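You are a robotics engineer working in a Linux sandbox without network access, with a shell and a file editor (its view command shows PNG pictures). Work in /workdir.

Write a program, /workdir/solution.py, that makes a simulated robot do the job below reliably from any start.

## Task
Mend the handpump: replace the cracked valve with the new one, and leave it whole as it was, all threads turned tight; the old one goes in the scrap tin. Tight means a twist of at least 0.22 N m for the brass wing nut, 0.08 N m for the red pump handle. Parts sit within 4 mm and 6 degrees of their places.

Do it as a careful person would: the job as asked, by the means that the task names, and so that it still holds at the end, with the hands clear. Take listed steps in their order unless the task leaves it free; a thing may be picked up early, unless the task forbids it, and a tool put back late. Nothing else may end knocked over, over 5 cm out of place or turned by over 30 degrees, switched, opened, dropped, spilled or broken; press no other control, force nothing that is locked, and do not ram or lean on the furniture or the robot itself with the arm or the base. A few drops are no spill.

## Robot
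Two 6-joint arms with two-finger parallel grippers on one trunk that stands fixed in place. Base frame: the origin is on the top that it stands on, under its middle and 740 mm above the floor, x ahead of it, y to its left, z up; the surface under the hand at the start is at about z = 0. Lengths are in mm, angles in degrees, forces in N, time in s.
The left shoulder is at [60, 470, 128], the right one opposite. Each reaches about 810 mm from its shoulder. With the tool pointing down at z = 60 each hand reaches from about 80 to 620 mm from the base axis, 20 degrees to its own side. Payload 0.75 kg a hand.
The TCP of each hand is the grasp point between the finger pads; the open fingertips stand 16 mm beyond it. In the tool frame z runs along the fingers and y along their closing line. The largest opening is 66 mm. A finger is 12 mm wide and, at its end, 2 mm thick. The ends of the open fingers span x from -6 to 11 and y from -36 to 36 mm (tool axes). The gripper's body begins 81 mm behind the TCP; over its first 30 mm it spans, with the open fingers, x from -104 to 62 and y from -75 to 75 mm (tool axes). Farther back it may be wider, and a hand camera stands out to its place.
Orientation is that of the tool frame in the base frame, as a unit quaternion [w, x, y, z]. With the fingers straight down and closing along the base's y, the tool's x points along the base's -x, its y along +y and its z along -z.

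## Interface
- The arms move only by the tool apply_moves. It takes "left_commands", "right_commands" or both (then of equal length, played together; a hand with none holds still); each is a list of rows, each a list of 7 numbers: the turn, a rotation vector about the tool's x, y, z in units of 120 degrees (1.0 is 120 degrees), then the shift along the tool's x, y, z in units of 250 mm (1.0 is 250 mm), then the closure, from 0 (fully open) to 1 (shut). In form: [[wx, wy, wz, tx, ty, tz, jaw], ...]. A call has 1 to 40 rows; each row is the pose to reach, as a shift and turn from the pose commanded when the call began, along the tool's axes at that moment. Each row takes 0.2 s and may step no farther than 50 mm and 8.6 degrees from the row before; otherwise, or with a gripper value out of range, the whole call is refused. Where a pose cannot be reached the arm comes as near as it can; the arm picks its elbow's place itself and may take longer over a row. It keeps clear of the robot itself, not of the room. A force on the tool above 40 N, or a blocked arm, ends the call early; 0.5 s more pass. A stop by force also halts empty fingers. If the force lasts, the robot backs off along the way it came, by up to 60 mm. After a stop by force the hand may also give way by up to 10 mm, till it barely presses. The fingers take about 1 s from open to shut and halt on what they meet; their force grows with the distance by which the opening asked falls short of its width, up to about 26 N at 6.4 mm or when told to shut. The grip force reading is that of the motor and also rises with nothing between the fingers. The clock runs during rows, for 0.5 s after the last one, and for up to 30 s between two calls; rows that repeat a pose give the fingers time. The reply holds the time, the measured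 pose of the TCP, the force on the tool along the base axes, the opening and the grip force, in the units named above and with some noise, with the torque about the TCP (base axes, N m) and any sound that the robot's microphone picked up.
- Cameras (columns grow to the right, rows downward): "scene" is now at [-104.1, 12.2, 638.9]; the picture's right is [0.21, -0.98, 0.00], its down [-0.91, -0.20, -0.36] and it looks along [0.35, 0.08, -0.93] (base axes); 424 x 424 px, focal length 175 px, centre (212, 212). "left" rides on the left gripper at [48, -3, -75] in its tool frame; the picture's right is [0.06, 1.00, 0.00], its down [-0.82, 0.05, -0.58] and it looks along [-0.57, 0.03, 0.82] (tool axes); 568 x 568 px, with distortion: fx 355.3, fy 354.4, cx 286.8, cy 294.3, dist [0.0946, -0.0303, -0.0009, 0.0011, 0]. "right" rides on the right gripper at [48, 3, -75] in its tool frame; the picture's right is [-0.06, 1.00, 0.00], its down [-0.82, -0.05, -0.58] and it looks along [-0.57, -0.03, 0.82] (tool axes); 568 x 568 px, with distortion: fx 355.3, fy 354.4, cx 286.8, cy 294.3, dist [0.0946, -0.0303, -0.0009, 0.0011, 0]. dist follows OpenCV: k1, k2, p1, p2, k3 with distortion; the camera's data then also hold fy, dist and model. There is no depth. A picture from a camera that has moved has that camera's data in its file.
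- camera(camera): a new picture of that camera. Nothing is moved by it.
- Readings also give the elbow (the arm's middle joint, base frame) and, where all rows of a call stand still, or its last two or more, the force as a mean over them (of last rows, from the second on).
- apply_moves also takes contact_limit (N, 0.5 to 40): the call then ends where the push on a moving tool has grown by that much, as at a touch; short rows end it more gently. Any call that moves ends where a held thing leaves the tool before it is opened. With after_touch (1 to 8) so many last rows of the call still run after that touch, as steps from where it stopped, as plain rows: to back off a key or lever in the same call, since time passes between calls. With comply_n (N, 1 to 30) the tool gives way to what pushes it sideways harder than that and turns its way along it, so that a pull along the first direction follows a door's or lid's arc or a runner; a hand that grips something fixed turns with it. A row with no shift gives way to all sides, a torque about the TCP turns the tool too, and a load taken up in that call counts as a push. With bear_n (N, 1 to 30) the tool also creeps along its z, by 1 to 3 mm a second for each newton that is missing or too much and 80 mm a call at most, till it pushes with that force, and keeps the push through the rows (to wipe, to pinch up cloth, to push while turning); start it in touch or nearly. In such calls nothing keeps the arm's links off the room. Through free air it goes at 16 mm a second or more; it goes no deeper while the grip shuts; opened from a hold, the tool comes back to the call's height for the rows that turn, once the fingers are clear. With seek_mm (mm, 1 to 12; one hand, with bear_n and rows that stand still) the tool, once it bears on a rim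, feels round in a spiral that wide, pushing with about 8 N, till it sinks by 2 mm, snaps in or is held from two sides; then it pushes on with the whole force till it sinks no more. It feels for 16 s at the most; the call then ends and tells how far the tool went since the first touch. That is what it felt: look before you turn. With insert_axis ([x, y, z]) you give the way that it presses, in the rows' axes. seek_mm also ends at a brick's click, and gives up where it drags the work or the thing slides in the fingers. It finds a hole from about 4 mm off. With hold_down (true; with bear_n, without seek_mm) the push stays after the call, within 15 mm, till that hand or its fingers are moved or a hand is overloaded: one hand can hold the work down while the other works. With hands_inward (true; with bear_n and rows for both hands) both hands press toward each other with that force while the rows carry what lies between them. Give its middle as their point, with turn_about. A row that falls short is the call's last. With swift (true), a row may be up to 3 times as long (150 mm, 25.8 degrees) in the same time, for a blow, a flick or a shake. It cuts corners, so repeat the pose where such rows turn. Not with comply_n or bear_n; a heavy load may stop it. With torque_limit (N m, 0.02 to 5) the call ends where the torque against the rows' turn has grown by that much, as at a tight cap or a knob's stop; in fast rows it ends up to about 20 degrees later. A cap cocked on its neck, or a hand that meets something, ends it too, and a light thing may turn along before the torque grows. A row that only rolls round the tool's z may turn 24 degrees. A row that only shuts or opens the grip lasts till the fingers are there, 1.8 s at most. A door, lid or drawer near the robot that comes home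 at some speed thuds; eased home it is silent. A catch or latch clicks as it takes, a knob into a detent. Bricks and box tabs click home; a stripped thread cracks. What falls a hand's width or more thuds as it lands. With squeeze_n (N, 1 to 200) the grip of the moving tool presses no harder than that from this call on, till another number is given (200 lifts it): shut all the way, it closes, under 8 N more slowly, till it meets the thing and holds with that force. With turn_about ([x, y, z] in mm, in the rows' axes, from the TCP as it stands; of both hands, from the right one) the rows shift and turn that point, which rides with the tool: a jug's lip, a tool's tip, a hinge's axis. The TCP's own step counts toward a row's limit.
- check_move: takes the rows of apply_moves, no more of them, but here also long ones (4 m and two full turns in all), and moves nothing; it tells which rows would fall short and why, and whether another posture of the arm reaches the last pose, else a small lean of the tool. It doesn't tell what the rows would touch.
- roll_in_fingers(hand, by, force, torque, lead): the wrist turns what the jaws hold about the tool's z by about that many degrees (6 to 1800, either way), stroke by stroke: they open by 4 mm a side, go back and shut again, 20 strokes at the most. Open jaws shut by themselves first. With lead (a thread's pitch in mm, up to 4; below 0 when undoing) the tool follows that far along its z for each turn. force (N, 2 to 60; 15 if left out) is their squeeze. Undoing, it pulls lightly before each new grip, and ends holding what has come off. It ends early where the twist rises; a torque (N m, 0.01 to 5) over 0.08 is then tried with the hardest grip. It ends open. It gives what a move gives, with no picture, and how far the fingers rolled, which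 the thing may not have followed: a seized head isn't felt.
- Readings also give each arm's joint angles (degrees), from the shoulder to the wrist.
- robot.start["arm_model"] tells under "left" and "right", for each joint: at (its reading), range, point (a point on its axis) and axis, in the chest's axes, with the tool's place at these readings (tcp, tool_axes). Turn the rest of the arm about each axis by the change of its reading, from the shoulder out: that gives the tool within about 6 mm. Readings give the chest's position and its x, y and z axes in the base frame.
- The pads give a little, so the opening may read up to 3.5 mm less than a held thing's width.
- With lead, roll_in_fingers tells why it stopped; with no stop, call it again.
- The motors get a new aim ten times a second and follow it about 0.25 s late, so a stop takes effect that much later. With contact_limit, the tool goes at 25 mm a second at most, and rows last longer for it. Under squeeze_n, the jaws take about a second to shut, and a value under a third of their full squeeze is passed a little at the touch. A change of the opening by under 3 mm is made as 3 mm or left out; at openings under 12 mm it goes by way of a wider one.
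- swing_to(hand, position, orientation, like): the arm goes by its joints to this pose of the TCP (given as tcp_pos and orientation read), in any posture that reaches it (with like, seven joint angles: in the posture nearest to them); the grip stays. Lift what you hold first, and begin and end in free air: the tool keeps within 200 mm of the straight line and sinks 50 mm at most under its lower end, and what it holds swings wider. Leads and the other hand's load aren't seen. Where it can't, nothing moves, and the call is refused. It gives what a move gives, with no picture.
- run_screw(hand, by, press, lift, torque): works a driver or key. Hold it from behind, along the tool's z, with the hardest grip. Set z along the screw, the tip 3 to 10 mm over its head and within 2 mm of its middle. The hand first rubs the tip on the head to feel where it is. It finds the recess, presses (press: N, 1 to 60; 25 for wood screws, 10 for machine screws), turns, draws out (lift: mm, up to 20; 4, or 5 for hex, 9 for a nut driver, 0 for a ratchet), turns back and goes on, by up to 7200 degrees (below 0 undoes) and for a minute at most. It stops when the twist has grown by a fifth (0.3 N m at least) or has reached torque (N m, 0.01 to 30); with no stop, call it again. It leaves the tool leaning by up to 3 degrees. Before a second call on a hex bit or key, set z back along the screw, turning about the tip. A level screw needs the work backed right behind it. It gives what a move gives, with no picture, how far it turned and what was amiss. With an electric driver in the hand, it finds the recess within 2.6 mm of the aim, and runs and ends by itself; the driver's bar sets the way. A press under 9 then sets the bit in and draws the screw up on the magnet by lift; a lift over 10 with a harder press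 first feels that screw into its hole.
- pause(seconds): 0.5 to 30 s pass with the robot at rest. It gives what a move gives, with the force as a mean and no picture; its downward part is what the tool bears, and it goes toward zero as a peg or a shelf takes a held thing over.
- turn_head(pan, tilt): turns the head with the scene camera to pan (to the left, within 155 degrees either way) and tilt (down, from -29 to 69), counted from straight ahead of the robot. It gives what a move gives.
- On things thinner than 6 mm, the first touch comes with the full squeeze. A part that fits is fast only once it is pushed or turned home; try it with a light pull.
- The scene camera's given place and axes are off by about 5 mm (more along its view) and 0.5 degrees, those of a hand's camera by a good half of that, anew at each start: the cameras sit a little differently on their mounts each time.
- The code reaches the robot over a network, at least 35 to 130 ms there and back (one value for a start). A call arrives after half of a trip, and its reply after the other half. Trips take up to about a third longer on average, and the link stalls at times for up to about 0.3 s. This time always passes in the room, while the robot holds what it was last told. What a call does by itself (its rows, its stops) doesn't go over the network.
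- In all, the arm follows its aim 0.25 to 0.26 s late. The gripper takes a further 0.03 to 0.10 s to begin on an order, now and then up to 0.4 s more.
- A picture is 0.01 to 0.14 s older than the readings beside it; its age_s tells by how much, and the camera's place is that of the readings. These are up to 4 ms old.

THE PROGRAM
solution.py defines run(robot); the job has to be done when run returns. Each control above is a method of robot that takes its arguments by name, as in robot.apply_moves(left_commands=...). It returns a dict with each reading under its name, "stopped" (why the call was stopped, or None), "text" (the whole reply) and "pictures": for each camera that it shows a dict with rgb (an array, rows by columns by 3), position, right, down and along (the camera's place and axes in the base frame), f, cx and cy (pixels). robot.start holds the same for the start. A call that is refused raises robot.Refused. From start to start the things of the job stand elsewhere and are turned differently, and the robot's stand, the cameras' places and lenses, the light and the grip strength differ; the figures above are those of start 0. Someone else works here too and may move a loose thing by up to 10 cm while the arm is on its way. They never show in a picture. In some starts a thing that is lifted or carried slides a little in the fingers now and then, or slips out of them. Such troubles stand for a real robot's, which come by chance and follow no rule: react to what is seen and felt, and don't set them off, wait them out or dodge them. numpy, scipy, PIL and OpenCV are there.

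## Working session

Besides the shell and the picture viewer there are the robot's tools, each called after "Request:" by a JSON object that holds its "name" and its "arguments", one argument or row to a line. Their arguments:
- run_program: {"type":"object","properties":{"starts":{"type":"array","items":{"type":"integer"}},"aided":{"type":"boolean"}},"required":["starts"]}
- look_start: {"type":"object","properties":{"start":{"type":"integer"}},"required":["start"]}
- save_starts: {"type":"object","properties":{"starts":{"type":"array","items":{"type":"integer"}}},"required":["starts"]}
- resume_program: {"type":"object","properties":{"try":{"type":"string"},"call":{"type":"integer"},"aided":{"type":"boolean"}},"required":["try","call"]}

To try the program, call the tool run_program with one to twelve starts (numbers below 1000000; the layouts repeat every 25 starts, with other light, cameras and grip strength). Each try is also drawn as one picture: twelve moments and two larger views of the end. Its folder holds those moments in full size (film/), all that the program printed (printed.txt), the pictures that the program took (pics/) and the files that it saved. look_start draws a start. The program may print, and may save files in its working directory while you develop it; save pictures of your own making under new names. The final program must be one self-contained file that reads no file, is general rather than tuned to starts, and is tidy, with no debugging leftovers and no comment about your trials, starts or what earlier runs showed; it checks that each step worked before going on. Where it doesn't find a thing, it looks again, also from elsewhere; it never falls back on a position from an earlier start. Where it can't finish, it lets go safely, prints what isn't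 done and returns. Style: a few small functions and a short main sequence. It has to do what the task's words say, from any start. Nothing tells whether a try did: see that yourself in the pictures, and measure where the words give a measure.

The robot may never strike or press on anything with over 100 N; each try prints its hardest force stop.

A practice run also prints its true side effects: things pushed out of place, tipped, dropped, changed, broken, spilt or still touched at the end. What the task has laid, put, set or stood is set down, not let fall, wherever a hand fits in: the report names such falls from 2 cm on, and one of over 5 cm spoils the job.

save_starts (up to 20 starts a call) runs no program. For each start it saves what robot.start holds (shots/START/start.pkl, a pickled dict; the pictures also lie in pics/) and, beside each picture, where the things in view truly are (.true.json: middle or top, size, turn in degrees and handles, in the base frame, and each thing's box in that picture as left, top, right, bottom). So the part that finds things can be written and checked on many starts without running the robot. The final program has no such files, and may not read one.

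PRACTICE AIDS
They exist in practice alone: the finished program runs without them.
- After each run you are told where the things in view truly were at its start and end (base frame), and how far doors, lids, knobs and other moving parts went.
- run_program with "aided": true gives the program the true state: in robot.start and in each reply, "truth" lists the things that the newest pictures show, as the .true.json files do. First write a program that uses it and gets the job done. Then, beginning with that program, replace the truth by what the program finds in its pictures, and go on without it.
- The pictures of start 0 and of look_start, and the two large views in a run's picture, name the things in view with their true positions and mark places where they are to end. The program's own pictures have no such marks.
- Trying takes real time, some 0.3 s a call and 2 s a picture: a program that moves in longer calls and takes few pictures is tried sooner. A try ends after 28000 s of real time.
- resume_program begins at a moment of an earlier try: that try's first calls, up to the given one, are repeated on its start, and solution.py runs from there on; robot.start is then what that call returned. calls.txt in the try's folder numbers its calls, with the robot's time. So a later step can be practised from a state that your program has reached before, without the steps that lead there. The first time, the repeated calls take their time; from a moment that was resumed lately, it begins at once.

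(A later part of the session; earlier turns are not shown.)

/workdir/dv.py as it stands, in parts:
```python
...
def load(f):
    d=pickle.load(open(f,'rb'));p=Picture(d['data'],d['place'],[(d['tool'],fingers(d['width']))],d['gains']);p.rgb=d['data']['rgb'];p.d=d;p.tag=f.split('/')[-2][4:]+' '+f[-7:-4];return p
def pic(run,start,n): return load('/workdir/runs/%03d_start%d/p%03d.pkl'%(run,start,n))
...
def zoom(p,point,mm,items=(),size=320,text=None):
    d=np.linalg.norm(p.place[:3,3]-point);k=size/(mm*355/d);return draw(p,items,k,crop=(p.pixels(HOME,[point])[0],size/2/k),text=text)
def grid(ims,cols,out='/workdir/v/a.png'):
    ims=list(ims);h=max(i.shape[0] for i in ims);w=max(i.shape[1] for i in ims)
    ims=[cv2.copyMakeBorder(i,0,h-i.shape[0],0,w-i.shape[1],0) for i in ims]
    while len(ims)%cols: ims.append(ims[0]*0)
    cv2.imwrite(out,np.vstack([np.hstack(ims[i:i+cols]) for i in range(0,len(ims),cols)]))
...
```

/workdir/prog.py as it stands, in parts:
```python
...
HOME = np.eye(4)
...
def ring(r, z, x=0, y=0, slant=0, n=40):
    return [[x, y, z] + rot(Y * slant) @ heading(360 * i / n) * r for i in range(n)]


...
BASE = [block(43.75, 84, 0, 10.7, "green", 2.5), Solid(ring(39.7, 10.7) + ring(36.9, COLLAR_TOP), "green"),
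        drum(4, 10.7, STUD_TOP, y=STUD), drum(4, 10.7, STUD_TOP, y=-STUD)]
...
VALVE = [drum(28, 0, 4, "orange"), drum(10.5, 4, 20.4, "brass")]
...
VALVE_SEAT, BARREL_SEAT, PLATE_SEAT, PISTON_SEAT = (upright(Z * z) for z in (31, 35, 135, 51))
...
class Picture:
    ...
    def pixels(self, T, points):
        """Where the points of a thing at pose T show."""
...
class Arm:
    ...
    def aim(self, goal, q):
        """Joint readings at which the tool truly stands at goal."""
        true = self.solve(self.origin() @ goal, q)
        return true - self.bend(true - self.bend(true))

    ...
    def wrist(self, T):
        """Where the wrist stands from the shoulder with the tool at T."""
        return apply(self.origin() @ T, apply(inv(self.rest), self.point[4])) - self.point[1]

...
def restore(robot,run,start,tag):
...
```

```bash
cd /workdir; cat src/i_job.py src/z_dev.py x5.py x6.py build.py lg dv.py; cut -c1-250 runs/026_start13/log.txt | head -60
```

```text
# ---------------------------------------------------------------- the job

# Where things are put aside, and the sides that the wrist may lean toward there.
NUT_PLACES = {"left": ([(-150, 170), (-130, 150), (-130, 130), (-110, 110), (-90, 190), (-70, 230), (-70, 150)], range(-20, 61, 10)),
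              "right": ([(300, -250), (320, -150), (330, -470)], (-70, -90))}
PISTON_PLACES = [(270, -380), (330, -320)], (-65,)
BARREL_PLACES = [(45, -150), (60, -170), (100, -160)], (0, 10, 20, 40)
BETWEEN_HANDS = [(195, -158), (215, -130)], (135, 145)
NEAR_LEFT_HAND = [(-10, 165), (10, 150), (-10, 200), (20, 210)], (70, 85, 100)


def scrap(arm, bench):
    """Set the cracked valve down in the tin."""
    valve, tin = bench.old, bench.tin
    valve.holds = knob_holds(42)
    take(arm, bench, valve)
    for _ in range(4):
        expected = tin.pose[:3, 3]
        place = best_place(arm, bench, [(*expected[:2], 4)], range(-90, 41, 10))
        bring(arm, shift(place, Z * 70))
        if not see(arm, tin, [(arm.here() @ arm.held, VALVE)]):
            find(arm, tin)
        elif np.linalg.norm(tin.pose[:3, 3] - expected) < 15:
            return set_down(arm, place)
    raise Trouble("the scrap tin does not stay in its place")


def fit_valve(arm, bench):
    take(arm, bench, bench.new)
    if tilt(arm.held) < 145:  # too slanted a hold for the seat
        put_aside(arm, bench, bench.new, *NEAR_LEFT_HAND)
        take(arm, bench, bench.new)
    see_load(arm)
    seat = facing(arm, [VALVE_SEAT[:3, 3]], [0])[0]
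    bring(arm, shift(seat, Z * 25))
    insert(arm, seat, COLLAR_TOP, arm, BASE)
    let_go(arm)


def fit_barrel(arm, bench, eye):
    take(arm, bench, bench.barrel)
    see_load(arm)
    bring(arm, shift(BARREL_SEAT, Z * 20))
    eye.travel(eye.view(Z * 45, -60, 25, 230))
    insert(arm, BARREL_SEAT, COLLAR_TOP, eye, BASE)
    let_go(arm)
    rest(eye)


def fit_piston(arm, bench, eye):
    """Lower the piston into the barrel. The plate rides on its head till it lies on the barrel, over the studs."""
    take(arm, bench, bench.piston)
    see_load(arm)
    hover = facing(arm, [Z * (STUD_TOP + 12)], [-65])[0]
    bring(arm, hover)
    eye.travel(eye.view(Z * 165, 70, 15, 250))
    piston, held = arm.load, arm.held
    arm.load, arm.held = bench.plate, held @ upright(Z * HEAD, -yaw(hover))
    try:
        insert(arm, PLATE_SEAT, STUD_TOP + 3, eye, BASE + placed(BARREL_SEAT, BARREL))
    finally:
        arm.load, arm.held = piston, held
    arm.move(shift(arm.here(), Z * (PISTON_SEAT[2, 3] + 6 - (arm.here() @ held)[2, 3])), mm=5)
    if lower(arm, 10)[2, 3] > PISTON_SEAT[2, 3] + 3:
        raise Trouble("the piston does not go down")
    let_go(arm)
    rest(eye)


def square_handle(arm, bench):
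    """The handle swivels freely: fingers that shut on it turn it back over the studs."""
    piston, (hold, width, _) = bench.piston, handle_hold(90)
    arm.rise()
    arm.grip(piston.opening)
    for _ in range(4):
        arm.travel(shift(PISTON_SEAT @ hold, Z * 30))
        if see(arm, piston) and abs(wrap(yaw(piston.pose), 180)) < 2.5:
            return
        piston.pose = PISTON_SEAT
        if close_on(arm, piston, PISTON_SEAT @ hold, width, shift(PISTON_SEAT @ hold, Z * 15)):
            let_go(arm)
    raise Trouble("the handle does not stay straight")


def plan(left, right, bench):
    """The steps of the job: what each is called, its arm, its function and that function's other arguments."""
    for arm in (left, right):
        yield f"undo the {arm.name} wing nut", arm, unscrew, ()
        yield f"put the {arm.name} wing nut aside", arm, put_aside, (bench.nuts[arm.name], *NUT_PLACES[arm.name])
    yield "lift out the piston and the plate", right, put_aside, (bench.piston, *PISTON_PLACES)
    yield "lift off the barrel", left, put_aside, (bench.barrel, *BARREL_PLACES)
    yield "take out the cracked valve", left, put_aside, (bench.old, *BETWEEN_HANDS)
    yield "put the cracked valve in the tin", right, scrap, ()
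    yield "fit the new valve", left, fit_valve, ()
    yield "fit the barrel", left, fit_barrel, (right,)
    yield "fit the piston and the plate", right, fit_piston, (left,)
    yield "turn the handle straight", left, square_handle, ()
    for arm in (left, right):
        yield f"start the {arm.name} wing nut", arm, start_nut, ()
        yield f"tighten the {arm.name} wing nut", arm, tighten, ()
    yield "leave the handle straight", left, square_handle, ()


def persist(arm, bench, step, arguments):
    """Do a step; after a trouble, take it up again from how things stand."""
    for tries_left in range(3, -1, -1):
        try:
            return step(arm, bench, *arguments)
        except Trouble as trouble:
            note("TROUBLE", trouble, S(arm))  # dev
            if isinstance(trouble, Slipped):
                let_go(arm)
            if not tries_left:
                raise


def run(robot):
    left, right = Arm(robot, "left"), Arm(robot, "right")
    bench = survey(left, right)
    steps = list(plan(left, right, bench))
    for i, (name, arm, step, arguments) in enumerate(steps):
        checkpoint(str(i), left, right, bench)  # dev
        persist(arm, bench, step, arguments)
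        if i + 1 == len(steps) or steps[i + 1][1] is not arm:
            rest(arm)
# ---------------------------------------------------------------- dev harness
import pickle,time,traceback
np.set_printoptions(precision=2,suppress=True,linewidth=200)
LOG=[None];NOW={'t':0,'n':0,'truth':[],'pic':0}
def note(*a):
    if LOG[0] is None: LOG[0]=open('log.txt','w')
    print('%6.1f c%d'%(NOW['t'],NOW['n']),*[('%.2f'%x if isinstance(x,float) else x) for x in a],file=LOG[0],flush=True)
def tru(name,near=None):
    name=name.split()[-1];c=[t for t in NOW['truth'] if name in t['name']]
    if not c: return None
    pos=lambda t:np.array(t.get('centre') or t['top'])-[130,80,0]
    t=min(c,key=lambda t:np.linalg.norm(pos(t)[:2]-np.array(near)[:2])) if near is not None else c[0]
    return 'TRUE[%s %s yaw %s tilt %s z %s]'%(name,pos(t).astype(int).tolist(),t.get('yaw'),t.get('tilt'),t.get('foot_top_z'))
def P(T): return '(%s yaw %.1f tilt %.1f)'%(T[:3,3].round(1),yaw(T),tilt(T))
def H(T):
    z=-T[:3,2];return 'p%s side %.0f lean %.0f'%(T[:3,3].round(1),np.degrees(np.arctan2(z[1],z[0])),np.degrees(np.arccos(z[2])))
def S(A):
    T=A.here();z=-T[:3,2]
    return 'p%s side %.0f lean %.0f F%s M%s w%s/%s'%(T[:3,3].round(1),np.degrees(np.arctan2(z[1],z[0])),np.degrees(np.arccos(z[2])),A.get('force'),A.get('torque'),A.get('grip_width'),A.get('gripper_force'))
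class Proxy:
    def __init__(s,robot): s.r=robot;s.start=robot.start;s.Refused=robot.Refused
    def __getattr__(s,name):
        def call(**k):
            r=getattr(s.r,name)(**k);NOW['n']+=1;NOW['t']=r.get('t',NOW['t']);NOW['truth']=r.get('truth') or NOW['truth']
            for key in r:
                if 'sound' in key or 'heard' in key: note('SOUND',key,r[key])
            if name=='camera': NOW['data']=r['pictures'][k['camera']]
            return r
        return call
_picture=Arm.picture
def picture(s):
    p=_picture(s);NOW['pic']+=1
    d=dict(data=NOW['data'],place=p.place,tool=s.here(),width=s.get('grip_width'),gains=s.gains,truth=NOW['truth'],q=s.joints(),name=s.name)
    pickle.dump(d,open('p%03d.pkl'%NOW['pic'],'wb'));note('PIC',NOW['pic'],s.name);return p
Arm.picture=picture
_follow=Arm.follow;PATHS=[]
def follow(s,path,*a,**k):
    r=_follow(s,path,*a,**k);PATHS.append((s.name,NOW['n'],s.get('grip_width'),np.array(path),s.here(),s.joints(),s.get('force'),s.solve(s.command,s.joints()),s.way.copy(),s.weight(s.joints()),r));return r
Arm.follow=follow
def _module():
    import sys,types
    if __name__!='prog':
        m=types.ModuleType('prog');m.__dict__.update(globals());sys.modules['prog']=m
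        for c in(Arm,Part,Bench,Solid,Picture): c.__module__='prog'
Arm.__getstate__=lambda a:{k:v for k,v in a.__dict__.items() if k!='robot'}
Picture.__getstate__=lambda a:{**a.__dict__,'smooth':None,'masks':{'wood':a.masks['wood']}}
def checkpoint(tag,*state):
    note('CHECKPOINT',tag);_module()
    try: pickle.dump(PATHS,open("paths.pk","wb"));pickle.dump(state,open('ck_%s.pk'%tag,'wb'))
    except Exception: note(traceback.format_exc())
def restore(robot,run,start,tag):
    _module();out=pickle.load(open('/workdir/runs/%03d_start%d/ck_%s.pk'%(run,start,tag),'rb'))
    left,right,old=out;bench=Bench(inv(left.origin()));bench.pictures=old.pictures
    for p,q in zip(bench.parts,old.parts):
        p.pose=q.pose
        for a in(left,right):
            a.robot=robot
            if a.load is q: a.load=p
    return left,right,bench
_run=run
def run(robot):
    t0=time.time()
    try: _run(Proxy(robot))
    except Exception: note(traceback.format_exc());print(traceback.format_exc().strip().split('\n')[-1][:150])
    pickle.dump(PATHS,open('paths.pk','wb'));note('END real',time.time()-t0);print('t',NOW['t'])
import os
START=int(os.getcwd().split('start')[1].split('_')[0]) if 'start' in os.getcwd() else 0
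RESUME={}
_first=run
def run(robot):
    if not robot.start.get('t'): return _first(robot)
    r,first,last=RESUME[START];left,right,bench=restore(robot,r,START,str(first));NOW['t']=robot.start['t']
    steps=list(plan(left,right,bench))
    for i,(name,arm,step,arguments) in enumerate(steps):
        if not first<=i<=last: continue
        checkpoint(str(i),left,right,bench);persist(arm,bench,step,arguments)
        if i+1==len(steps) or steps[i+1][1] is not arm: rest(arm)
def run(robot):
    left,right,bench=restore(robot,25,13,'5');NOW['t']=robot.start['t']
    take(left,bench,bench.barrel);see_load(left);start=left.here()
    for up in range(9,200,9):
        left.move(shift(start,Z*up));note('lift',up,S(left),tru('barrel'))
import sys,glob
final='final' in sys.argv
files=sorted(glob.glob('/workdir/src/[a-y]_*.py'))
text=''.join(open(f).read() for f in files)
if final: text='\n'.join(l for l in text.split('\n') if not l.endswith('# dev')).rstrip()+'\n'
else:
    for x in sys.argv[1:]: text+='\n'+open('/workdir/'+x).read()
    text+='\n'+open('/workdir/src/z_dev.py').read()
open('/workdir/solution.py','w').write(text)
if not final: open('/workdir/prog.py','w').write(text)
compile(text,'solution.py','exec');print(len(text.split('\n')),'lines')
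#!/bin/bash
# lg run start pattern [cut] [from-checkpoint] [to-checkpoint]
awk -v a="CHECKPOINT $5\$" -v b="CHECKPOINT $6\$" -v all="$5" 'all==""||$0~a{f=1} $0~b{exit} f' runs/$(printf %03d $1)_start$2/log.txt | grep -E "$3|Error" | grep -v '^ *raise\|^  File' | sed -E 's/TRUE\[/T[/; s/ +/ /g; s/\[ /[/g; s/ tilt / t/g; s/^ //; s/; the commanded pose is now the measured one//; s/ wing nut/ nut/; s/stopped in row//; s/\(the readings are from after th[a-z]*//; s/ M\[[^]]*\]( w[0-9.]+\/0\.[0-9])/\1/' | cut -c1-${4:-190}
# offline helpers
from prog import *
import prog,pickle,glob,os
prog.LOG[0]=open('/dev/null','w')
def load(f):
    d=pickle.load(open(f,'rb'));p=Picture(d['data'],d['place'],[(d['tool'],fingers(d['width']))],d['gains']);p.rgb=d['data']['rgb'];p.d=d;p.tag=f.split('/')[-2][4:]+' '+f[-7:-4];return p
def pic(run,start,n): return load('/workdir/runs/%03d_start%d/p%03d.pkl'%(run,start,n))
def draw(p,items=(),k=1.,flip=True,crop=None,text=None):
    im=cv2.resize(p.rgb[:,:,::-1],None,fx=k,fy=k,interpolation=cv2.INTER_CUBIC if k>1 else cv2.INTER_AREA)
    for n,(T,shape) in enumerate(items):
        Q,_,_=p.outline(T,shape,[it for j,it in enumerate(items) if j!=n],step=5/k)
        for u in p.pixels(T,Q): cv2.circle(im,tuple((((u+.5)*k-.5)*16).astype(int)),12,[(255,0,255),(255,255,0),(0,255,255)][n%3],-1,cv2.LINE_AA,4)
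    if crop is not None:
        c,h=crop;c=(np.array(c)*k).astype(int);h=int(round(h*k));im=cv2.copyMakeBorder(im,h,h,h,h,0);c=c.clip(0,len(im)-2*h);im=im[c[1]:c[1]+2*h,c[0]:c[0]+2*h]
    im=np.ascontiguousarray(im[::-1,::-1] if flip else im);cv2.putText(im,p.tag if text is None else text,(4,16),0,.5,(0,255,255),1);return im
def zoom(p,point,mm,items=(),size=320,text=None):
    d=np.linalg.norm(p.place[:3,3]-point);k=size/(mm*355/d);return draw(p,items,k,crop=(p.pixels(HOME,[point])[0],size/2/k),text=text)
def grid(ims,cols,out='/workdir/v/a.png'):
    ims=list(ims);h=max(i.shape[0] for i in ims);w=max(i.shape[1] for i in ims)
    ims=[cv2.copyMakeBorder(i,0,h-i.shape[0],0,w-i.shape[1],0) for i in ims]
    while len(ims)%cols: ims.append(ims[0]*0)
    cv2.imwrite(out,np.vstack([np.hstack(ims[i:i+cols]) for i in range(0,len(ims),cols)]))
if __name__=='__main__':
    import sys
    a=sys.argv[1:];k=float(a[0]);cols=int(a[1]);run=int(a[2]);ims=[]
    for x in a[3:]:
        if ':' in x: s,x=x.split(':')
        lo,_,hi=x.partition('-');ims+=[draw(pic(run,int(s),n),k=k) for n in range(int(lo),int(hi or lo)+1)]
    grid(ims,cols)
 635.2 c0 take barrel 11.10 p[ -0.2  -0.3 134.7] side 55 lean 21
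 640.5 c4 PIC 1 left
 640.5 c4 see barrel 0.77 [-0.04 -0.08  0.3   0.2  -0.09  0.35] ([ 0.2 -0.1 35.4] yaw 0.3 tilt 0.1) TRUE[barrel [-25, 0, 85] yaw -90.0 tilt 0 z [35.0, 135.0]]
 644.0 c7 grip barrel 57 [ 0.29 -0.26  0.37 -0.47 -0.34  1.12] p[ -1.2  -0.8 133.6] side 55 lean 21 F[0.7, 1.3, 3.5] M[0.05, -0.02, -0.03] w57.4/30.1
 644.0 c8 PIC 2 left
 644.0 c8 see barrel 0.95 [ 0.01 -0.07  2.39  0.16 -1.13 -0.44] ([-0.4 -0.7 34.9] yaw 2.7 tilt 0.1) TRUE[barrel [-25, -1, 85] yaw -89.0 tilt 0 z [35.0, 135.0]]
 645.0 c9 lift 9 p[ -0.3   1.4 134.7] side 54 lean 21 F[0.4, -1.3, -7.6] M[-0.17, -0.1, -0.02] w57.4/29.5 TRUE[barrel [-25, 1, 86] yaw -89.0 tilt 0 z [36.0, 137.0]]
 645.8 c10 lift 18 p[ -0.6   1.3 141.9] side 52 lean 20 F[0.7, -0.9, -7.4] M[-0.04, -0.06, -0.02] w57.4/30.6 TRUE[barrel [-25, 1, 93] yaw -89.0 tilt 1 z [43.0, 144.0]]
 646.6 c11 lift 27 p[ -0.7   0.6 151.7] side 52 lean 20 F[-0.1, 0.0, -7.4] M[0.0, -0.11, -0.05] w57.4/29.6 TRUE[barrel [-25, 0, 103] yaw -88.0 tilt 1 z [53.0, 154.0]]
 647.6 c12 lift 36 p[ -0.3   0.9 160.2] side 53 lean 20 F[0.3, 0.4, -7.2] M[-0.08, -0.08, -0.03] w57.4/30.3 TRUE[barrel [-25, 1, 112] yaw -88.0 tilt 1 z [61.0, 163.0]]
 648.4 c13 lift 45 p[  0.2   1.  169.5] side 53 lean 20 F[-0.3, 0.1, -6.8] M[0.0, -0.06, 0.01] w57.4/29.9 TRUE[barrel [-24, 1, 121] yaw -88.0 tilt 1 z [70.0, 171.0]]
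 649.7 c14 STOP stopped in row 1 (left hand): the held thing left the tool; the commanded pose is now the measured one p[ -1.6  -1.  188. ] side 55 lean 21 F[0.5, 0.1, -2.0] M[-0.04, 0.01, -0.04] w8.9/0.1 TRUE[barrel [-49, -37, 52] yaw -37.0 tilt 92 
 649.7 c14 Traceback (most recent call last):
  File "solution.py", line 1160, in run
    try: _run(Proxy(robot))
         ~~~~^^^^^^^^^^^^^^
  File "solution.py", line 1096, in run
    left.move(shift(start,Z*up));note('lift',up,S(left),tru('barrel'))
    ~~~~~~~~~^^^^^^^^^^^^^^^^^^^
  File "solution.py", line 482, in move
    self.follow(path[1:])
    ~~~~~~~~~~~^^^^^^^^^^
  File "solution.py", line 1135, in follow
    r=_follow(s,path,*a,**k);PATHS.append((s.name,NOW['n'],s.get('grip_width'),np.array(path),s.here(),s.joints(),s.get('force'),s.solve(s.command,s.joints()),s.way.copy(),s.weight(s.joints()),r));return r
  File "solution.py", line 472, in follow
    raise Slipped(f"the {self.load.name} slipped from the {self.name} hand")
<run_path>.Slipped: the barrel slipped from the left hand

 649.7 c14 END real 23.83
```

```bash
cd /workdir; ls runs/026_start13 runs/026_start13/film; cat runs/026_start13/calls.txt | tail -20 | cut -c1-200; grep -n "left the tool" runs/025_start*/log.txt | cut -c1-260
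```

```text
runs/026_start13:
calls.txt
film
film.png
log.txt
p001.pkl
p002.pkl
paths.pk
pics
printed.txt
solution.py

runs/026_start13/film:
00_0s.png
01_25s.png
02_51s.png
03_90s.png
04_122s.png
05_160s.png
06_202s.png
07_252s.png
08_317s.png
09_443s.png
10_545s.png
11_650s.png
456 629.4 s apply_moves
457 630.8 s apply_moves
458 630.9 s camera
459 632.4 s apply_moves
460 634.4 s apply_moves
461 635.2 s apply_moves
462 636.3 s apply_moves
463 638.9 s apply_moves
464 640.5 s apply_moves
465 640.6 s camera
466 641.5 s apply_moves
467 642.5 s apply_moves
468 644.0 s apply_moves
469 644.1 s camera
470 645.0 s apply_moves
471 645.8 s apply_moves
472 646.6 s apply_moves
473 647.6 s apply_moves
474 648.4 s apply_moves
475 649.7 s apply_moves
runs/025_start0/log.txt:56: 101.0 c79 STOP stopped in row 1 (left hand): the held thing left the tool; the commanded pose is now the measured one p[  3.2  49.4 191.9] side 49 lean 48 F[-0.7, 1.4, -0.9] M[0.01, -0.02, -0.03] w0.0/18.3 
runs/025_start0/log.txt:135: 323.2 c214 STOP stopped in row 1 (right hand): the held thing left the tool; the commanded pose is now the measured one p[  9.8 -69.3 185.1] side -36 lean 48 F[0.9, 1.3, -0.7] M[0.02, -0.04, -0.02] w0.0/19.6 
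runs/025_start0/log.txt:164: 390.8 c259 STOP stopped in row 1 (right hand): the held thing left the tool; the commanded pose is now the measured one p[ -2.7 -87.3 203.3] side -35 lean 48 F[-1.1, 0.7, -0.7] M[0.03, 0.0, -0.04] w0.0/19.8 
runs/025_start10/log.txt:63: 135.9 c93 STOP stopped in row 1 (left hand): the held thing left the tool; the commanded pose is now the measured one p[  5.1  48.7 194.2] side 49 lean 48 F[-0.7, 2.0, -0.7] M[0.03, -0.02, -0.03] w0.0/24.1 
runs/025_start13/log.txt:55:  96.0 c78 STOP stopped in row 1 (left hand): the held thing left the tool; the commanded pose is now the measured one p[  2.9  48.2 193.6] side 48 lean 48 F[-1.6, 1.1, 0.0] M[0.0, -0.03, -0.03] w0.0/23.5 
runs/025_start13/log.txt:65: 132.3 c97 STOP stopped in row 1 (left hand): the held thing left the tool; the commanded pose is now the measured one p[ -6.3  84.3 203.2] side 47 lean 48 F[-0.3, 0.1, -1.5] M[-0.02, -0.04, 0.01] w0.0/22.9 
runs/025_start13/log.txt:75: 160.0 c115 STOP stopped in row 1 (left hand): the held thing left the tool; the commanded pose is now the measured one p[-12.5  62.8 197.7] side 48 lean 48 F[0.3, 1.2, -1.1] M[0.06, -0.06, -0.06] w0.0/21.3 
runs/025_start13/log.txt:173: 407.0 c286 STOP stopped in row 1 (right hand): the held thing left the tool; the commanded pose is now the measured one p[  4.3 -79.2 198.6] side -36 lean 48 F[0.7, 2.0, 0.4] M[0.0, 0.01, 0.0] w0.0/23.3 
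runs/025_start13/log.txt:279: 646.7 c470 STOP stopped in row 10 (left hand): the held thing left the tool; the commanded pose is now the measured one p[ -0.3  -1.2 215.3] side 55 lean 21 F[-0.6, 0.3, -1.2] M[0.0, 0.02, 0.0] w11.6/0.1 TRUE[barrel [-203, 133, 25
runs/025_start21/log.txt:57:  97.2 c79 STOP stopped in row 2 (left hand): the held thing left the tool; the commanded pose is now the measured one p[  5.5  48.8 195.1] side 48 lean 48 F[-0.9, 1.3, -0.3] M[0.0, 0.0, -0.03] w0.0/25.6 
runs/025_start21/log.txt:67: 133.8 c98 STOP stopped in row 1 (left hand): the held thing left the tool; the commanded pose is now the measured one p[ -0.1  81.3 196.9] side 49 lean 48 F[1.5, -0.5, -0.8] M[-0.03, -0.03, -0.02] w0.0/25.9 
runs/025_start21/log.txt:185: 451.7 c312 STOP stopped in row 1 (right hand): the held thing left the tool; the commanded pose is now the measured one p[  0. -85. 205.] side -35 lean 48 F[2.4, 2.9, 0.2] M[0.05, -0.01, 0.01] w0.0/25.1 
runs/025_start5/log.txt:53:  96.7 c75 STOP stopped in row 2 (left hand): the held thing left the tool; the commanded pose is now the measured one p[  4.8  49.3 191.5] side 49 lean 48 F[-1.1, 1.9, -0.5] M[0.02, -0.09, -0.04] w0.0/25.6 
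runs/025_start5/log.txt:63: 136.2 c94 STOP stopped in row 2 (left hand): the held thing left the tool; the commanded pose is now the measured one p[  4.5  49.9 194.5] side 49 lean 48 F[-1.2, 1.1, -0.4] M[0.0, -0.03, -0.07] w0.0/23.4 
runs/025_start9/log.txt:54:  94.8 c75 STOP stopped in row 2 (left hand): the held thing left the tool; the commanded pose is now the measured one p[  3.9  49.1 193.2] side 49 lean 48 F[-0.3, 1.7, 0.4] M[0.0, -0.03, -0.03] w0.0/23.3 
runs/025_start9/log.txt:68: 144.6 c102 STOP stopped in row 1 (left hand): the held thing left the tool; the commanded pose is now the measured one p[-33.   54.1 202. ] side 46 lean 50 F[1.2, -0.5, -0.4] M[-0.01, 0.01, -0.08] w0.0/24.4 
```

View /workdir/runs/026_start13/film/11_650s.png

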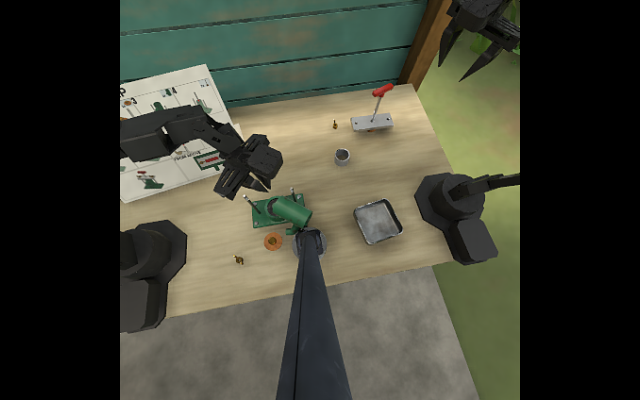

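```bash
cd /workdir; cat > /tmp/a.py <<'E'
from dv import *
ims=[]
for s,n in ((5,75),(10,85),(21,83)):
    p=pic(25,s,n);ims.append(zoom(p,Z*38,100,[],400));ims.append(zoom(p,Z*38,100,[(VALVE_SEAT,VALVE),(HOME,BASE)],400))
    for name,pts in (('disc',np.array(ring(20,35))),('knob',np.array(ring(5,51.4)))):
        at=p.pixels(HOME,pts).astype(int);c=p.smooth[at[:,1],at[:,0]];hsv=cv2.cvtColor((c+3)[None],cv2.COLOR_RGB2HSV)[0]
        print(s,name,np.percentile(hsv,[20,50,80],axis=0).T.round(2).tolist(),'median value',np.median(p.smooth.max(2)))
grid(ims[::2]+ims[1::2],3)
E
python3 /tmp/a.py 2>&1 || PYTHONPATH=. python3 /tmp/a.py
```

```text
5 disc [[14.98, 27.63, 110.04], [0.09, 0.13, 0.19], [46.62, 57.03, 78.38]] median value 64.26909
5 knob [[110.53, 113.61, 117.36], [0.2, 0.21, 0.22], [78.34, 81.49, 83.11]] median value 64.26909
10 disc [[27.11, 31.14, 89.87], [0.15, 0.18, 0.23], [53.29, 61.65, 80.12]] median value 67.05635
10 knob [[106.08, 107.42, 108.37], [0.24, 0.24, 0.24], [94.63, 95.75, 97.38]] median value 67.05635
21 disc [[25.29, 31.01, 82.36], [0.14, 0.17, 0.23], [67.81, 78.58, 102.88]] median value 75.26955
21 knob [[104.63, 107.26, 109.19], [0.23, 0.24, 0.24], [109.05, 111.9, 113.75]] median value 75.26955
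```

View /workdir/v/a.png

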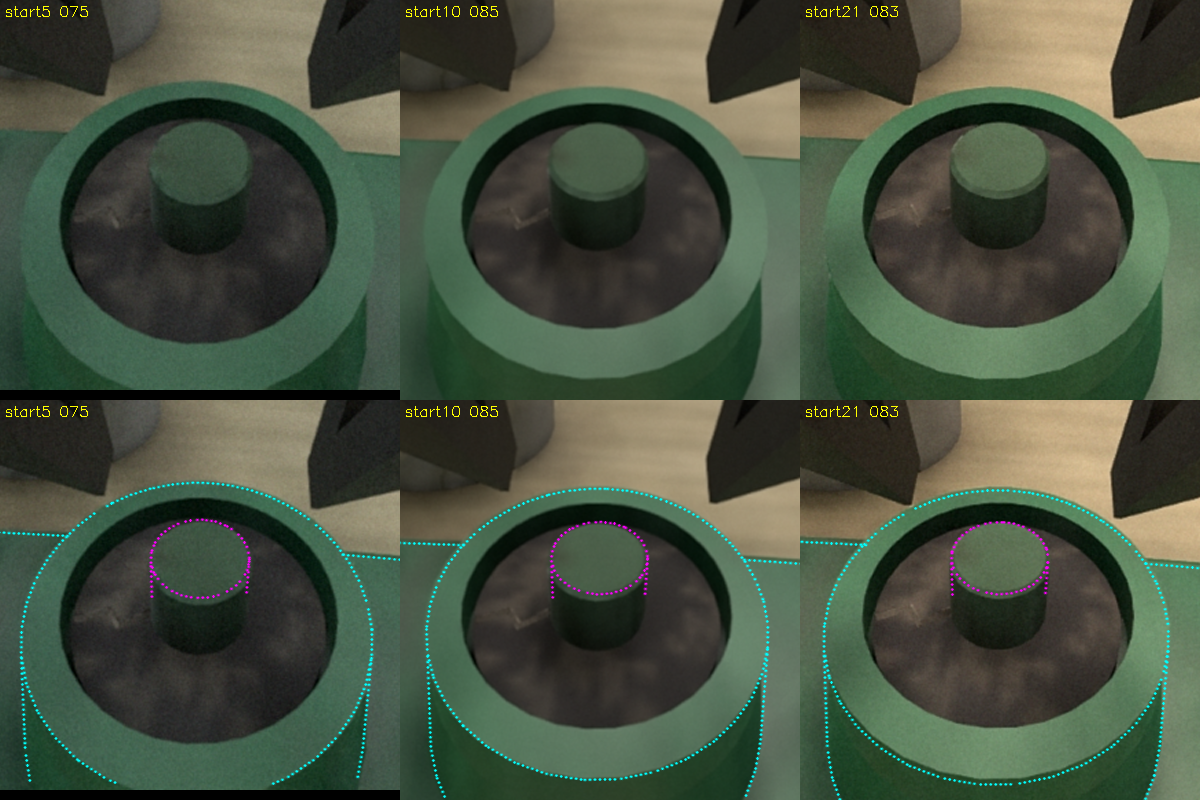

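```bash
cd /workdir; ./lg 25 0 "take|STOP|TROUBLE|see |grip|spot" 230 6 | head -40; echo; ./lg 25 5 "CHECK|take|STOP|TROUBLE|see |grip|place|down" 200 6 | head -60
```

```text
646.9 c448 take cracked valve 6.47 p[1.9 0. 56.4] side -0 lean 27
655.1 c454 see cracked valve 0.44 [0.02 0.79 0.52 0.78 0.05 0.8 ] ([0.8 0.1 31.8] yaw 0.5 t0.8) T[valve [0, 0, 41] yaw -90.0 t0 z [30.0, 51.0]]
661.9 c458 spot cracked valve 0.93 0.5918324 0.97 ([-64.8 172.7 0.6] yaw 2.1 t0.1) T[valve [-65, 171, 11] yaw -73.0 t0 z [0.0, 21.0]]
661.9 c458 take cracked valve -1.71 p[-64.3 174.4 25.4] side 72 lean 27
670.0 c464 see cracked valve 0.06 [-0.01 -0.02 -0.44 -0.96 -0.13 0.23] ([-65.8 172.5 0.2] yaw 1.7 t0.0) T[valve [-91, 212, 11] yaw -72.0 t0 z [0.0, 21.0]]
676.9 c468 spot cracked valve 0.80 0.287777 0.33 ([-109.2 238. 0.1] yaw -0.7 t0.0) T[valve [-108, 238, 11] yaw -72.0 t0 z [0.0, 21.0]]
679.6 c471 spot cracked valve 0.26 0.68109006 1.00 ([-552.1 138.4 0.1] yaw -0.1 t0.0) T[valve [-108, 238, 11] yaw -72.0 t0 z [0.0, 21.0]]
679.6 c471 spot cracked valve 0.94 0.5880326 1.00 ([-108.9 238. 0.2] yaw 1.7 t0.0) T[valve [-108, 238, 11] yaw -72.0 t0 z [0.0, 21.0]]
679.6 c471 spot cracked valve 0.23 0.5906054 0.89 ([-626.4 -19.2 -0.3] yaw 0.1 t0.0) T[valve [-108, 238, 11] yaw -72.0 t0 z [0.0, 21.0]]
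679.6 c471 spot cracked valve 0.33 0.45313343 0.57 ([-676.6 398.6 -0.7] yaw -0.1 t0.0) T[valve [-108, 238, 11] yaw -72.0 t0 z [0.0, 21.0]]
679.6 c471 take cracked valve 0.95 p[-107.1 237.4 25.4] side -18 lean 27
687.0 c475 STOP left hand out of reach, approached as far as the arm can p[-108.3 238.6 62.4] side -18 lean 27 F[0.6, -0.9, 0.9] w39.9/0.1 
687.0 c476 see cracked valve 0.79 [-0.06 -0.16 0.07 0.65 0.13 1.03] ([-108.2 238.2 1. ] yaw 1.8 t0.2) T[valve [-108, 238, 11] yaw -72.0 t0 z [0.0, 21.0]]
688.0 c477 STOP left hand out of reach, approached as far as the arm can p[-108.5 238.7 62.1] side -18 lean 27 F[0.1, 0.2, 1.3] w39.9/0.1 
688.9 c478 STOP left hand out of reach, approached as far as the arm can p[-108.5 238.9 62. ] side -18 lean 27 F[0.6, -0.2, 1.1] w39.9/0.0 
689.7 c479 STOP left hand out of reach, approached as far as the arm can p[-108.6 239. 62. ] side -18 lean 27 F[0.9, -0.8, 1.6] w39.9/0.1 
690.6 c480 STOP left hand out of reach, approached as far as the arm can p[-108.7 239.1 61.9] side -18 lean 27 F[-0.5, 0.3, 1.4] w39.9/0.0 
691.4 c481 STOP left hand out of reach, approached as far as the arm can p[-108.6 239.2 61.7] side -18 lean 27 F[0.3, -0.6, 1.3] w39.9/0.1 
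692.3 c482 STOP left hand out of reach, approached as far as the arm can p[-108.7 239.3 61.7] side -18 lean 27 F[-0.2, 0.5, 1.2] w39.9/0.0 
693.1 c483 STOP left hand out of reach, approached as far as the arm can p[-108.7 239.4 61.6] side -18 lean 27 F[-0.3, -0.4, 1.0] w39.9/0.1 
694.0 c484 STOP left hand out of reach, approached as far as the arm can p[-108.8 239.5 61.6] side -18 lean 27 F[-0.4, -0.4, -0.3] w39.9/0.1 
694.8 c485 STOP left hand out of reach, approached as far as the arm can p[-108.8 239.5 61.5] side -18 lean 27 F[-0.6, -0.2, 1.4] w39.9/0.1 
695.6 c486 STOP left hand out of reach, approached as far as the arm can p[-108.8 239.6 61.5] side -18 lean 27 F[0.2, 0.1, 0.5] w39.9/0.0 
697.3 c487 grip cracked valve 20.50 [-0.2 -0.11 -0.25 -18.44 -1.21 -29.96] p[-109.1 240.1 60.9] side -19 lean 27 F[0.9, 1.2, 0.4] M[-0.03, -0.02, 0.03] w0.0/20.3
698.7 c488 take cracked valve 2.08 p[-106.5 237.6 26.4] side -18 lean 27
699.6 c489 STOP left hand out of reach, approached as far as the arm can p[-109.6 240.1 61.1] side -19 lean 27 F[-0.3, -0.6, 0.4] w39.9/0.1 
701.3 c491 STOP left hand out of reach, approached as far as the arm can p[-109.5 240.4 61. ] side -19 lean 27 F[-0.3, -0.8, -0.9] w39.9/0.0 
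707.6 c495 STOP left hand out of reach, approached as far as the arm can p[-108.1 238.4 61.3] side -19 lean 27 F[-0.1, 0.7, 1.0] w39.9/0.1 
707.6 c496 see cracked valve 0.81 [-0.01 -0.16 -0.12 0.05 -0.06 0.04] ([-108.2 238.1 1.1] yaw 1.7 t0.2) T[valve [-108, 238, 11] yaw -72.0 t0 z [0.0, 21.0]]
708.6 c497 STOP left hand out of reach, approached as far as the arm can p[-108.2 238.8 60.9] side -19 lean 27 F[0.3, 0.4, 0.8] w39.9/0.0 
709.4 c498 STOP left hand out of reach, approached as far as the arm can p[-108.3 238.9 60.8] side -19 lean 27 F[-0.2, -0.4, 0.2] w39.9/0.0 
710.3 c499 STOP left hand out of reach, approached as far as the arm can p[-108.4 238.8 60.8] side -19 lean 27 F[-0.9, -0.3, 0.3] w39.9/0.0 
711.2 c500 STOP left hand out of reach, approached as far as the arm can p[-108.4 238.9 60.8] side -19 lean 27 F[-0.4, 0.2, 1.0] w39.9/0.1 
712.0 c501 STOP left hand out of reach, approached as far as the arm can p[-108.5 239. 60.7] side -19 lean 27 F[0.0, -1.8, 1.5] w39.9/0.1 
712.9 c502 STOP left hand out of reach, approached as far as the arm can p[-108.5 239.1 60.6] side -19 lean 27 F[-0.4, 0.2, 0.3] w39.9/0.0 
713.7 c503 STOP left hand out of reach, approached as far as the arm can p[-108.5 239.2 60.6] side -19 lean 27 F[-0.5, -0.8, 0.6] w39.9/0.0 
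714.6 c504 STOP left hand out of reach, approached as far as the arm can p[-108.6 239.3 60.5] side -19 lean 27 F[0.9, 0.3, 0.3] w39.9/0.0 
715.4 c505 STOP left hand out of reach, approached as far as the arm can p[-108.5 239.3 60.3] side -19 lean 27 F[-0.2, 0.3, 0.8] w39.9/0.0 
716.3 c506 STOP left hand out of reach, approached as far as the arm can p[-108.5 239.3 60.2] side -19 lean 27 F[-0.8, -0.3, 0.9] w39.9/0.0 
717.5 c507 grip cracked valve 20.50 [0.41 -0.35 0.1 -17.59 -1.05 -28.95] p[-109. 239.1 60.3] side -19 lean 27 F[0.4, -1.7, 1.0] M[0.05, -0.03, 0.01] w0.0/20.3

622.8 c430 CHECKPOINT 6
622.8 c430 take cracked valve 6.47 p[1.9 0. 56.4] side -0 lean 27
631.1 c436 see cracked valve 0.43 [0.2 0.64 2. 0.66 0.18 0.64] ([0.7 0.2 31.6] yaw 2.0 t0.7) T[valve [0, 0, 41] yaw -90.0 t0 z [30.0, 51.0]]
642.3 c444 take cracked valve -1.72 p[-119.5 151. 24.5] side 28 lean 42
648.8 c448 see cracked valve 0.65 [0.04 -0.05 -0.9 0.6 0.26 1.16] ([-123.1 149.1 1.2] yaw -3.3 t0.1) T[valve [-123, 149, 11] yaw -55.0 t0 z [0.0, 21.0]]
652.1 c451 grip cracked valve 20.50 [0.06 -0.11 -0.41 0.93 0.01 0.52] p[-118.6 152.5 23.3] side 28 lean 42 F[0.1, -0.4, 1.6] M[0.05, -0.03, -0.01] w20.6/33.0
652.1 c452 see cracked valve 0.80 [0.65 -0.7 -0.9 0.08 -0.35 -0.72] ([-123.5 149.6 0.4] yaw -3.2 t0.9) T[valve [-124, 150, 11] yaw -55.0 t0 z [0.0, 21.0]]
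652.1 c452 place cracked valve ([215. -130. 0.] yaw 104.6 t0.0) 0.0 p[210.5 -126. 22.7] side 135 lean 43
669.8 c460 see cracked valve 0.76 [-0.07 -0.15 -2.49 0.21 0.08 -0.14] ([214.4 -131. 21.4] yaw 102.4 t0.5) T[valve [213, -132, 31] yaw 52.0 t1 z [20.0, 43.0]]
671.9 c462 down 2 [0.24 0.29 0.03 -1. 0.08 -3.7 ] [0.4, -0.8, 1.2]
672.7 c463 down 4 [-0.27 -0.21 -0.22 -0.18 -1.1 -3.2 ] [-0.7, 0.1, 2.2]
673.5 c464 down 6 [-0.29 -0.04 -0. -0.09 -1. -3.3 ] [-0.4, -0.4, 4.7]
674.4 c465 down 8 [-0.25 -0.06 -0.1 -0.09 -1. -3.3 ] [-1.9, 1.5, 6.0]
678.0 c469 see cracked valve 0.70 [0.24 -0.13 -0.25 1.2 0.39 -0.6 ] ([213.3 -130. -0.6] yaw 103.8 t0.3) T[valve [213, -132, 11] yaw 52.0 t0 z [0.0, 21.0]]
687.1 c472 CHECKPOINT 7
687.1 c472 take cracked valve 21.91 p[210.5 -133.8 23.9] side -126 lean 42
695.7 c477 see cracked valve 0.74 [0.3 0.08 -1.87 -3.14 1.68 0.88] ([212.4 -133.4 0.3] yaw 101.9 t0.3) T[valve [213, -132, 11] yaw 52.0 t0 z [0.0, 21.0]]
705.0 c487 grip cracked valve 20.50 [-0.27 0.48 -0.87 1.22 0.33 -0.25] p[208.7 -137.9 25. ] side -126 lean 42 F[2.1, 1.5, 0.4] M[0.05, -0.02, 0.02] w20.5/32.6
719.8 c494 see scrap tin 0.97 [0. 0.01 -0.27 0.5 -1.69 -1.93] ([-83.3 -224.9 -1.9] yaw 13.1 t0.0) T[tin [-81, -227, 15] yaw -77.0 t0 z [0.0, 30.0]]
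719.8 c495 see cracked valve 0.77 [0.71 0.72 -1.77 -0.69 -0.31 -1.02] ([-82.7 -224.1 71.9] yaw 167.9 t1.1) T[valve [-83, -224, 82] yaw 117.0 t0 z [71.0, 92.0]]
723.2 c497 down 2 [-0.16 -0.05 0.08 0.07 -2.02 -2.23] [0.6, 0.3, 0.8]
724.1 c498 down 4 [-0.47 -0.17 0.16 0.31 -2.23 -3.71] [0.6, -1.3, 0.7]
724.9 c499 down 6 [-0.01 -0.17 -0.15 0.45 -0.34 -3.87] [-0.4, -3.1, 6.2]
725.8 c500 down 8 [0.53 0.17 0.18 0.16 0.89 -4.19] [1.5, -1.4, 7.9]
728.9 c504 see cracked valve 0.62 [-0.02 -0.05 1.42 0.2 0.23 1.44] ([-85.3 -225.6 5.4] yaw 171.6 t0.1) T[valve [-85, -226, 15] yaw 117.0 t0 z [4.0, 25.0]]
736.1 c506 CHECKPOINT 8
736.1 c506 take new valve 22 p[-119.7 149.6 24.5] side 18 lean 42
743.4 c511 see new valve 0.01 [0.02 -0. 0.06 0.02 -1.23 0.45] ([-124.3 147. 0.4] yaw -2.4 t0.0) T[valve [-85, -226, 15] yaw 117.0 t0 z [4.0, 25.0]]
755.0 c520 take new valve -99 p[-86.6 -230.5 25.4] side 69 lean 27
755.0 c520 TROUBLE the left hand cannot get at the new valve p[-1.8 177.8 259.5] side -123 lean 5 F[-0.2, 0.2, 1.4] w39.7/0.1
755.0 c520 take new valve -99 p[-86.6 -230.5 25.4] side 69 lean 27
755.0 c520 TROUBLE the left hand cannot get at the new valve p[-1.8 177.8 259.5] side -123 lean 5 F[-0.2, 0.2, 1.4] w39.7/0.1
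755.0 c520 take new valve -99 p[-86.6 -230.5 25.4] side 69 lean 27
755.0 c520 TROUBLE the left hand cannot get at the new valve p[-1.8 177.8 259.5] side -123 lean 5 F[-0.2, 0.2, 1.4] w39.7/0.1
755.0 c520 take new valve -99 p[-86.6 -230.5 25.4] side 69 lean 27
755.0 c520 TROUBLE the left hand cannot get at the new valve p[-1.8 177.8 259.5] side -123 lean 5 F[-0.2, 0.2, 1.4] w39.7/0.1
take(arm, bench, bench.new)
```

```bash
cd /workdir; cat > /tmp/a.py <<'E'
from dv import *
P_=pickle.load(open('runs/025_start0/paths.pk','rb'))
l,r,b=restore(None,25,0,'6')
for x in P_:
    if 473<=x[1]<=480: print(x[1],x[5],x[7],l.aim(x[3][-1],x[5]),l.wrist(x[3][-1]),x[-1])
print(l.reply.keys())
import glob
st=pickle.load(open(glob.glob('shots/*/start.pkl')[0],'rb'))
print(st['arm_model']['left'])
E
PYTHONPATH=. python3 /tmp/a.py; cat dry.py
```

```text
# kinematic dry run of prog.run over layouts: python3 dry.py starts... 
import sys,inspect,collections
from pl import *
import prog
S0=dict(s=0,bench=None,want=0,worst={},move={})
def quat(R):
    v=np.radians(rotvec(R));a=np.linalg.norm(v);return [np.cos(a/2),*(v/a*np.sin(a/2))]
def where():
    n=[f.function for f in inspect.stack(0)][::-1];n=[x for x in n if x not in('<module>','run','send','follow','move','where','audit','main','settle','<genexpr>','<lambda>','call')];return '/'.join(n[-3:])
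def audit(arm,G,q):
    T=inv(arm.origin())@G;s=S0['s'];Pn,r,n0=body(arm.name,T,arm.get('grip_width'),q);b=S0['bench'];d={}
    own=Pn[:n0];extra=apply(T@arm.held,np.vstack([x.dots for x in arm.load.shape])[::5]) if arm.load else np.zeros((0,3))
    if arm.load and arm.load.name=='piston': extra=np.vstack([extra,apply(T@arm.held@upright(Z*24,-25),PLATE[0].dots)])
    A=np.vstack([Pn,extra]);R=np.r_[r,np.zeros(len(extra))]
    d['leaf']=(sbox(apply(LEAF[s],A),[0,-210,0],[40,210,303])-R).min()
    for k in('mast','ring'): d[k]=(OB[k](A)-R).min()
    d['bases']=min(scyl(np.vstack([own,extra]),-70,y,90,0,90).min() for y in(390,-550))
    free=arm.load is not None and np.hypot(*((T@arm.held)[:2,3]-(arm.load.seat if arm.load.seat is not None else HOME)[:2,3]))>3
    B=A if free else Pn;RB=R if free else r
    if not(S0.get('nutwork')): d['studs']=(OB['studs'](B)-RB).min()
    d['base']=(OB['base'](B)-RB).min()
    for p in (b.parts if b else []):
        if p is arm.load or (p.name=='piston' and any(a.load is b.plate for a in S0['arms'])) or p is S0.get('target') or p.pose is None or any(a.load is p for a in S0['arms']): continue
        Q=apply(inv(p.pose),B);near=np.linalg.norm(Q[:,:2],axis=1)<160
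        if near.any(): d[p.name]=min(((Q[near]@so.planes[:,:3].T+so.planes[:,3]).max(1)-RB[near]).min() for so in p.shape)
    for a in S0['arms']:
        if a is not arm:
            o,ro,_=body(a.name,a.here(),66,a.joints());from scipy.spatial import cKDTree
            dd,i=cKDTree(o[::3]).query(Pn[::3]);d['other']=(dd-ro[::3][i]-r[::3]).min()
    d['limit']=np.minimum(q-LIM[:,0],LIM[:,1]-q).min()*3+5
    k=min(d,key=d.get);tag=arm.name[0]+' '+where()+' '+(arm.load.name if arm.load else S0['target'].name if S0.get('target') else '')
    if d[k]<S0['worst'].get((tag,k),(LIMIT,))[0]: S0['worst'][tag,k]=(d[k],s,T[:3,3].round().astype(int).tolist(),np.round(q).astype(int).tolist() if k=='limit' else '')
def send(arm,poses,**o):
    q=arm.joints();n=arm.name+'_';arm.reply=dict(arm.reply)
    for i,G in enumerate(poses):
        g=gap(arm.command,G);assert np.linalg.norm(g[:3])<8.6 and np.linalg.norm(g[3:])<50
        arm.command=G;q=arm.solve(G,q);S0['rows']+=1
        if np.abs(gap(G,arm.chain(q)[2])).max()>1: print('unreachable',S0['s'],where(),(G[:3,3]-O).round())
        if np.linalg.norm(g)>1.5: audit(arm,G,q)
    arm.reply[n+'tcp_pos']=G[:3,3];arm.reply[n+'orientation']=quat(G[:3,:3]);arm.reply[n+'joint angles']=np.insert(q,2,0)
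    arm.reply[n+'grip_width']=S0['want'] if arm.jaw==1 and not arm.load else arm.get('grip_width') if arm.jaw==1 else 66*(1-arm.jaw)
Arm.send=send;Arm.SOFT=np.zeros(6)
def fol(arm,path,**o):
    q=arm.joints();poses=[arm.command]
    for T in path:
        q=arm.aim(T,q);q[0]=min(q[0],arm.WAIST+1);poses+=between(poses[-1],arm.chain(q)[2],45,8.5)
    send(arm,poses[1:])
Arm.follow=fol;Arm.settle=lambda *a,**k:None
class Pic:
    def has(s,c,T,p):
        p=apply(T,p)+Z*2;return 1.*((OB['ring'](p)>0)&(OB['base'](p)>0)&(OB['mast'](p)>0)&(sbox(apply(LEAF[S0['s']],p),[0,-210,-9],[300,210,303])>0))
Arm.picture=lambda a:Pic();Arm.learn=lambda *a,**k:True
def patch(name,f): setattr(prog,name,f)
_init=Arm.__init__
def init(a,*x): _init(a,*x);a.pump=pose(p=O);S0['arms'].append(a)
Arm.__init__=init
_b=Bench.__init__
def binit(b,*x): _b(b,*x);S0['bench']=b
Bench.__init__=binit
patch('find_pump',lambda a:a.look([160,60,130]-O,50,10,380))
def spot(p,part):
    L=LAY[S0['s']]
    if part.name=='new valve' and part.pose is part.seat: return upright([*S0['move'].get('valve',L['valve'][0]),0]-O)
    if part.pose is not None: return part.pose
    t=L['tin'] or LAY[0]['tin'];return upright([*t[0],0]-O,t[1])
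patch('spot_on_top',spot)
patch('locate',lambda p,part,T,*a,**k:T.copy())
patch('comes_off',lambda arm:(arm.here()@arm.held)[2,3]>154.5)
_c=prog.close_on
def close_on(arm,part,hold,width,*a):
    S0['want']=width;r=_c(arm,part,hold,width,*a)
    if part.name=='piston': arm.held=min((inv(handle_hold(s)[0]) for s in(90,-90)),key=lambda h:np.linalg.norm(gap(h,arm.held)))
    return r
patch('close_on',close_on)
def wrapf(name,key,val):
    f=getattr(prog,name,None)
    def call(*a,**k):
        old=S0.get(key);S0[key]=val(a)
        try: return f(*a,**k)
        finally: S0[key]=old
    if f: patch(name,call)
wrapf('take','target',lambda a:a[2]);wrapf('set_down','target',lambda a:a[0].load);wrapf('square_handle','target',lambda a:a[1].piston)
for n in('unscrew','screw_on','start_nut','tighten'): wrapf(n,'nutwork',lambda a:1);wrapf(n,'target',lambda a:a[1].nuts[a[0].name])
def lower(arm,most):
    T=arm.here()@arm.held;s=arm.load.seat;floor=(154.4 if 'nut' in arm.load.name else s[2,3]) if np.hypot(*(T[:2,3]-s[:2,3]))<5 else 0
    arm.move(shift(arm.here(),Z*(floor-T[2,3])));return arm.here()@arm.held
patch('lower',lower);patch('checkpoint',lambda *a:None)
def comes_tight(arm,angle):
    turn_nut(arm,angle,8);return (arm.here()@arm.held)[2,3]<147.1
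patch('comes_tight',comes_tight)
LIMIT=12
if 'V' in prog.os.environ: patch('note',lambda *a:print(S0['s'],*a[:4]) if a[0] in('take','place') and 'valve' in a[1] else None)
if __name__=='__main__':
    for s in map(int,sys.argv[1:]):
        S0.update(s=s,bench=None,arms=[],rows=0,back=0);prog.START=s if 'K' in prog.os.environ else 0
        try: prog._run(Rb);print(s,'rows',S0['rows'])
        except Trouble as t: print(s,'TROUBLE',t,[f.name for f in traceback.extract_tb(t.__traceback__)][-4:],[S(a) for a in S0['arms']])
    for (tag,k),v in S0['worst'].items(): print(tag,'|',k,'%.0f'%v[0],'s%d'%v[1],*v[2:])Traceback (most recent call last):
  File "/tmp/a.py", line 1, in <module>
    from dv import *
  File "/workdir/dv.py", line 2, in <module>
    from prog import *
  File "/workdir/prog.py", line 3, in <module>
    import cv2
ModuleNotFoundError: No module named 'cv2'
```

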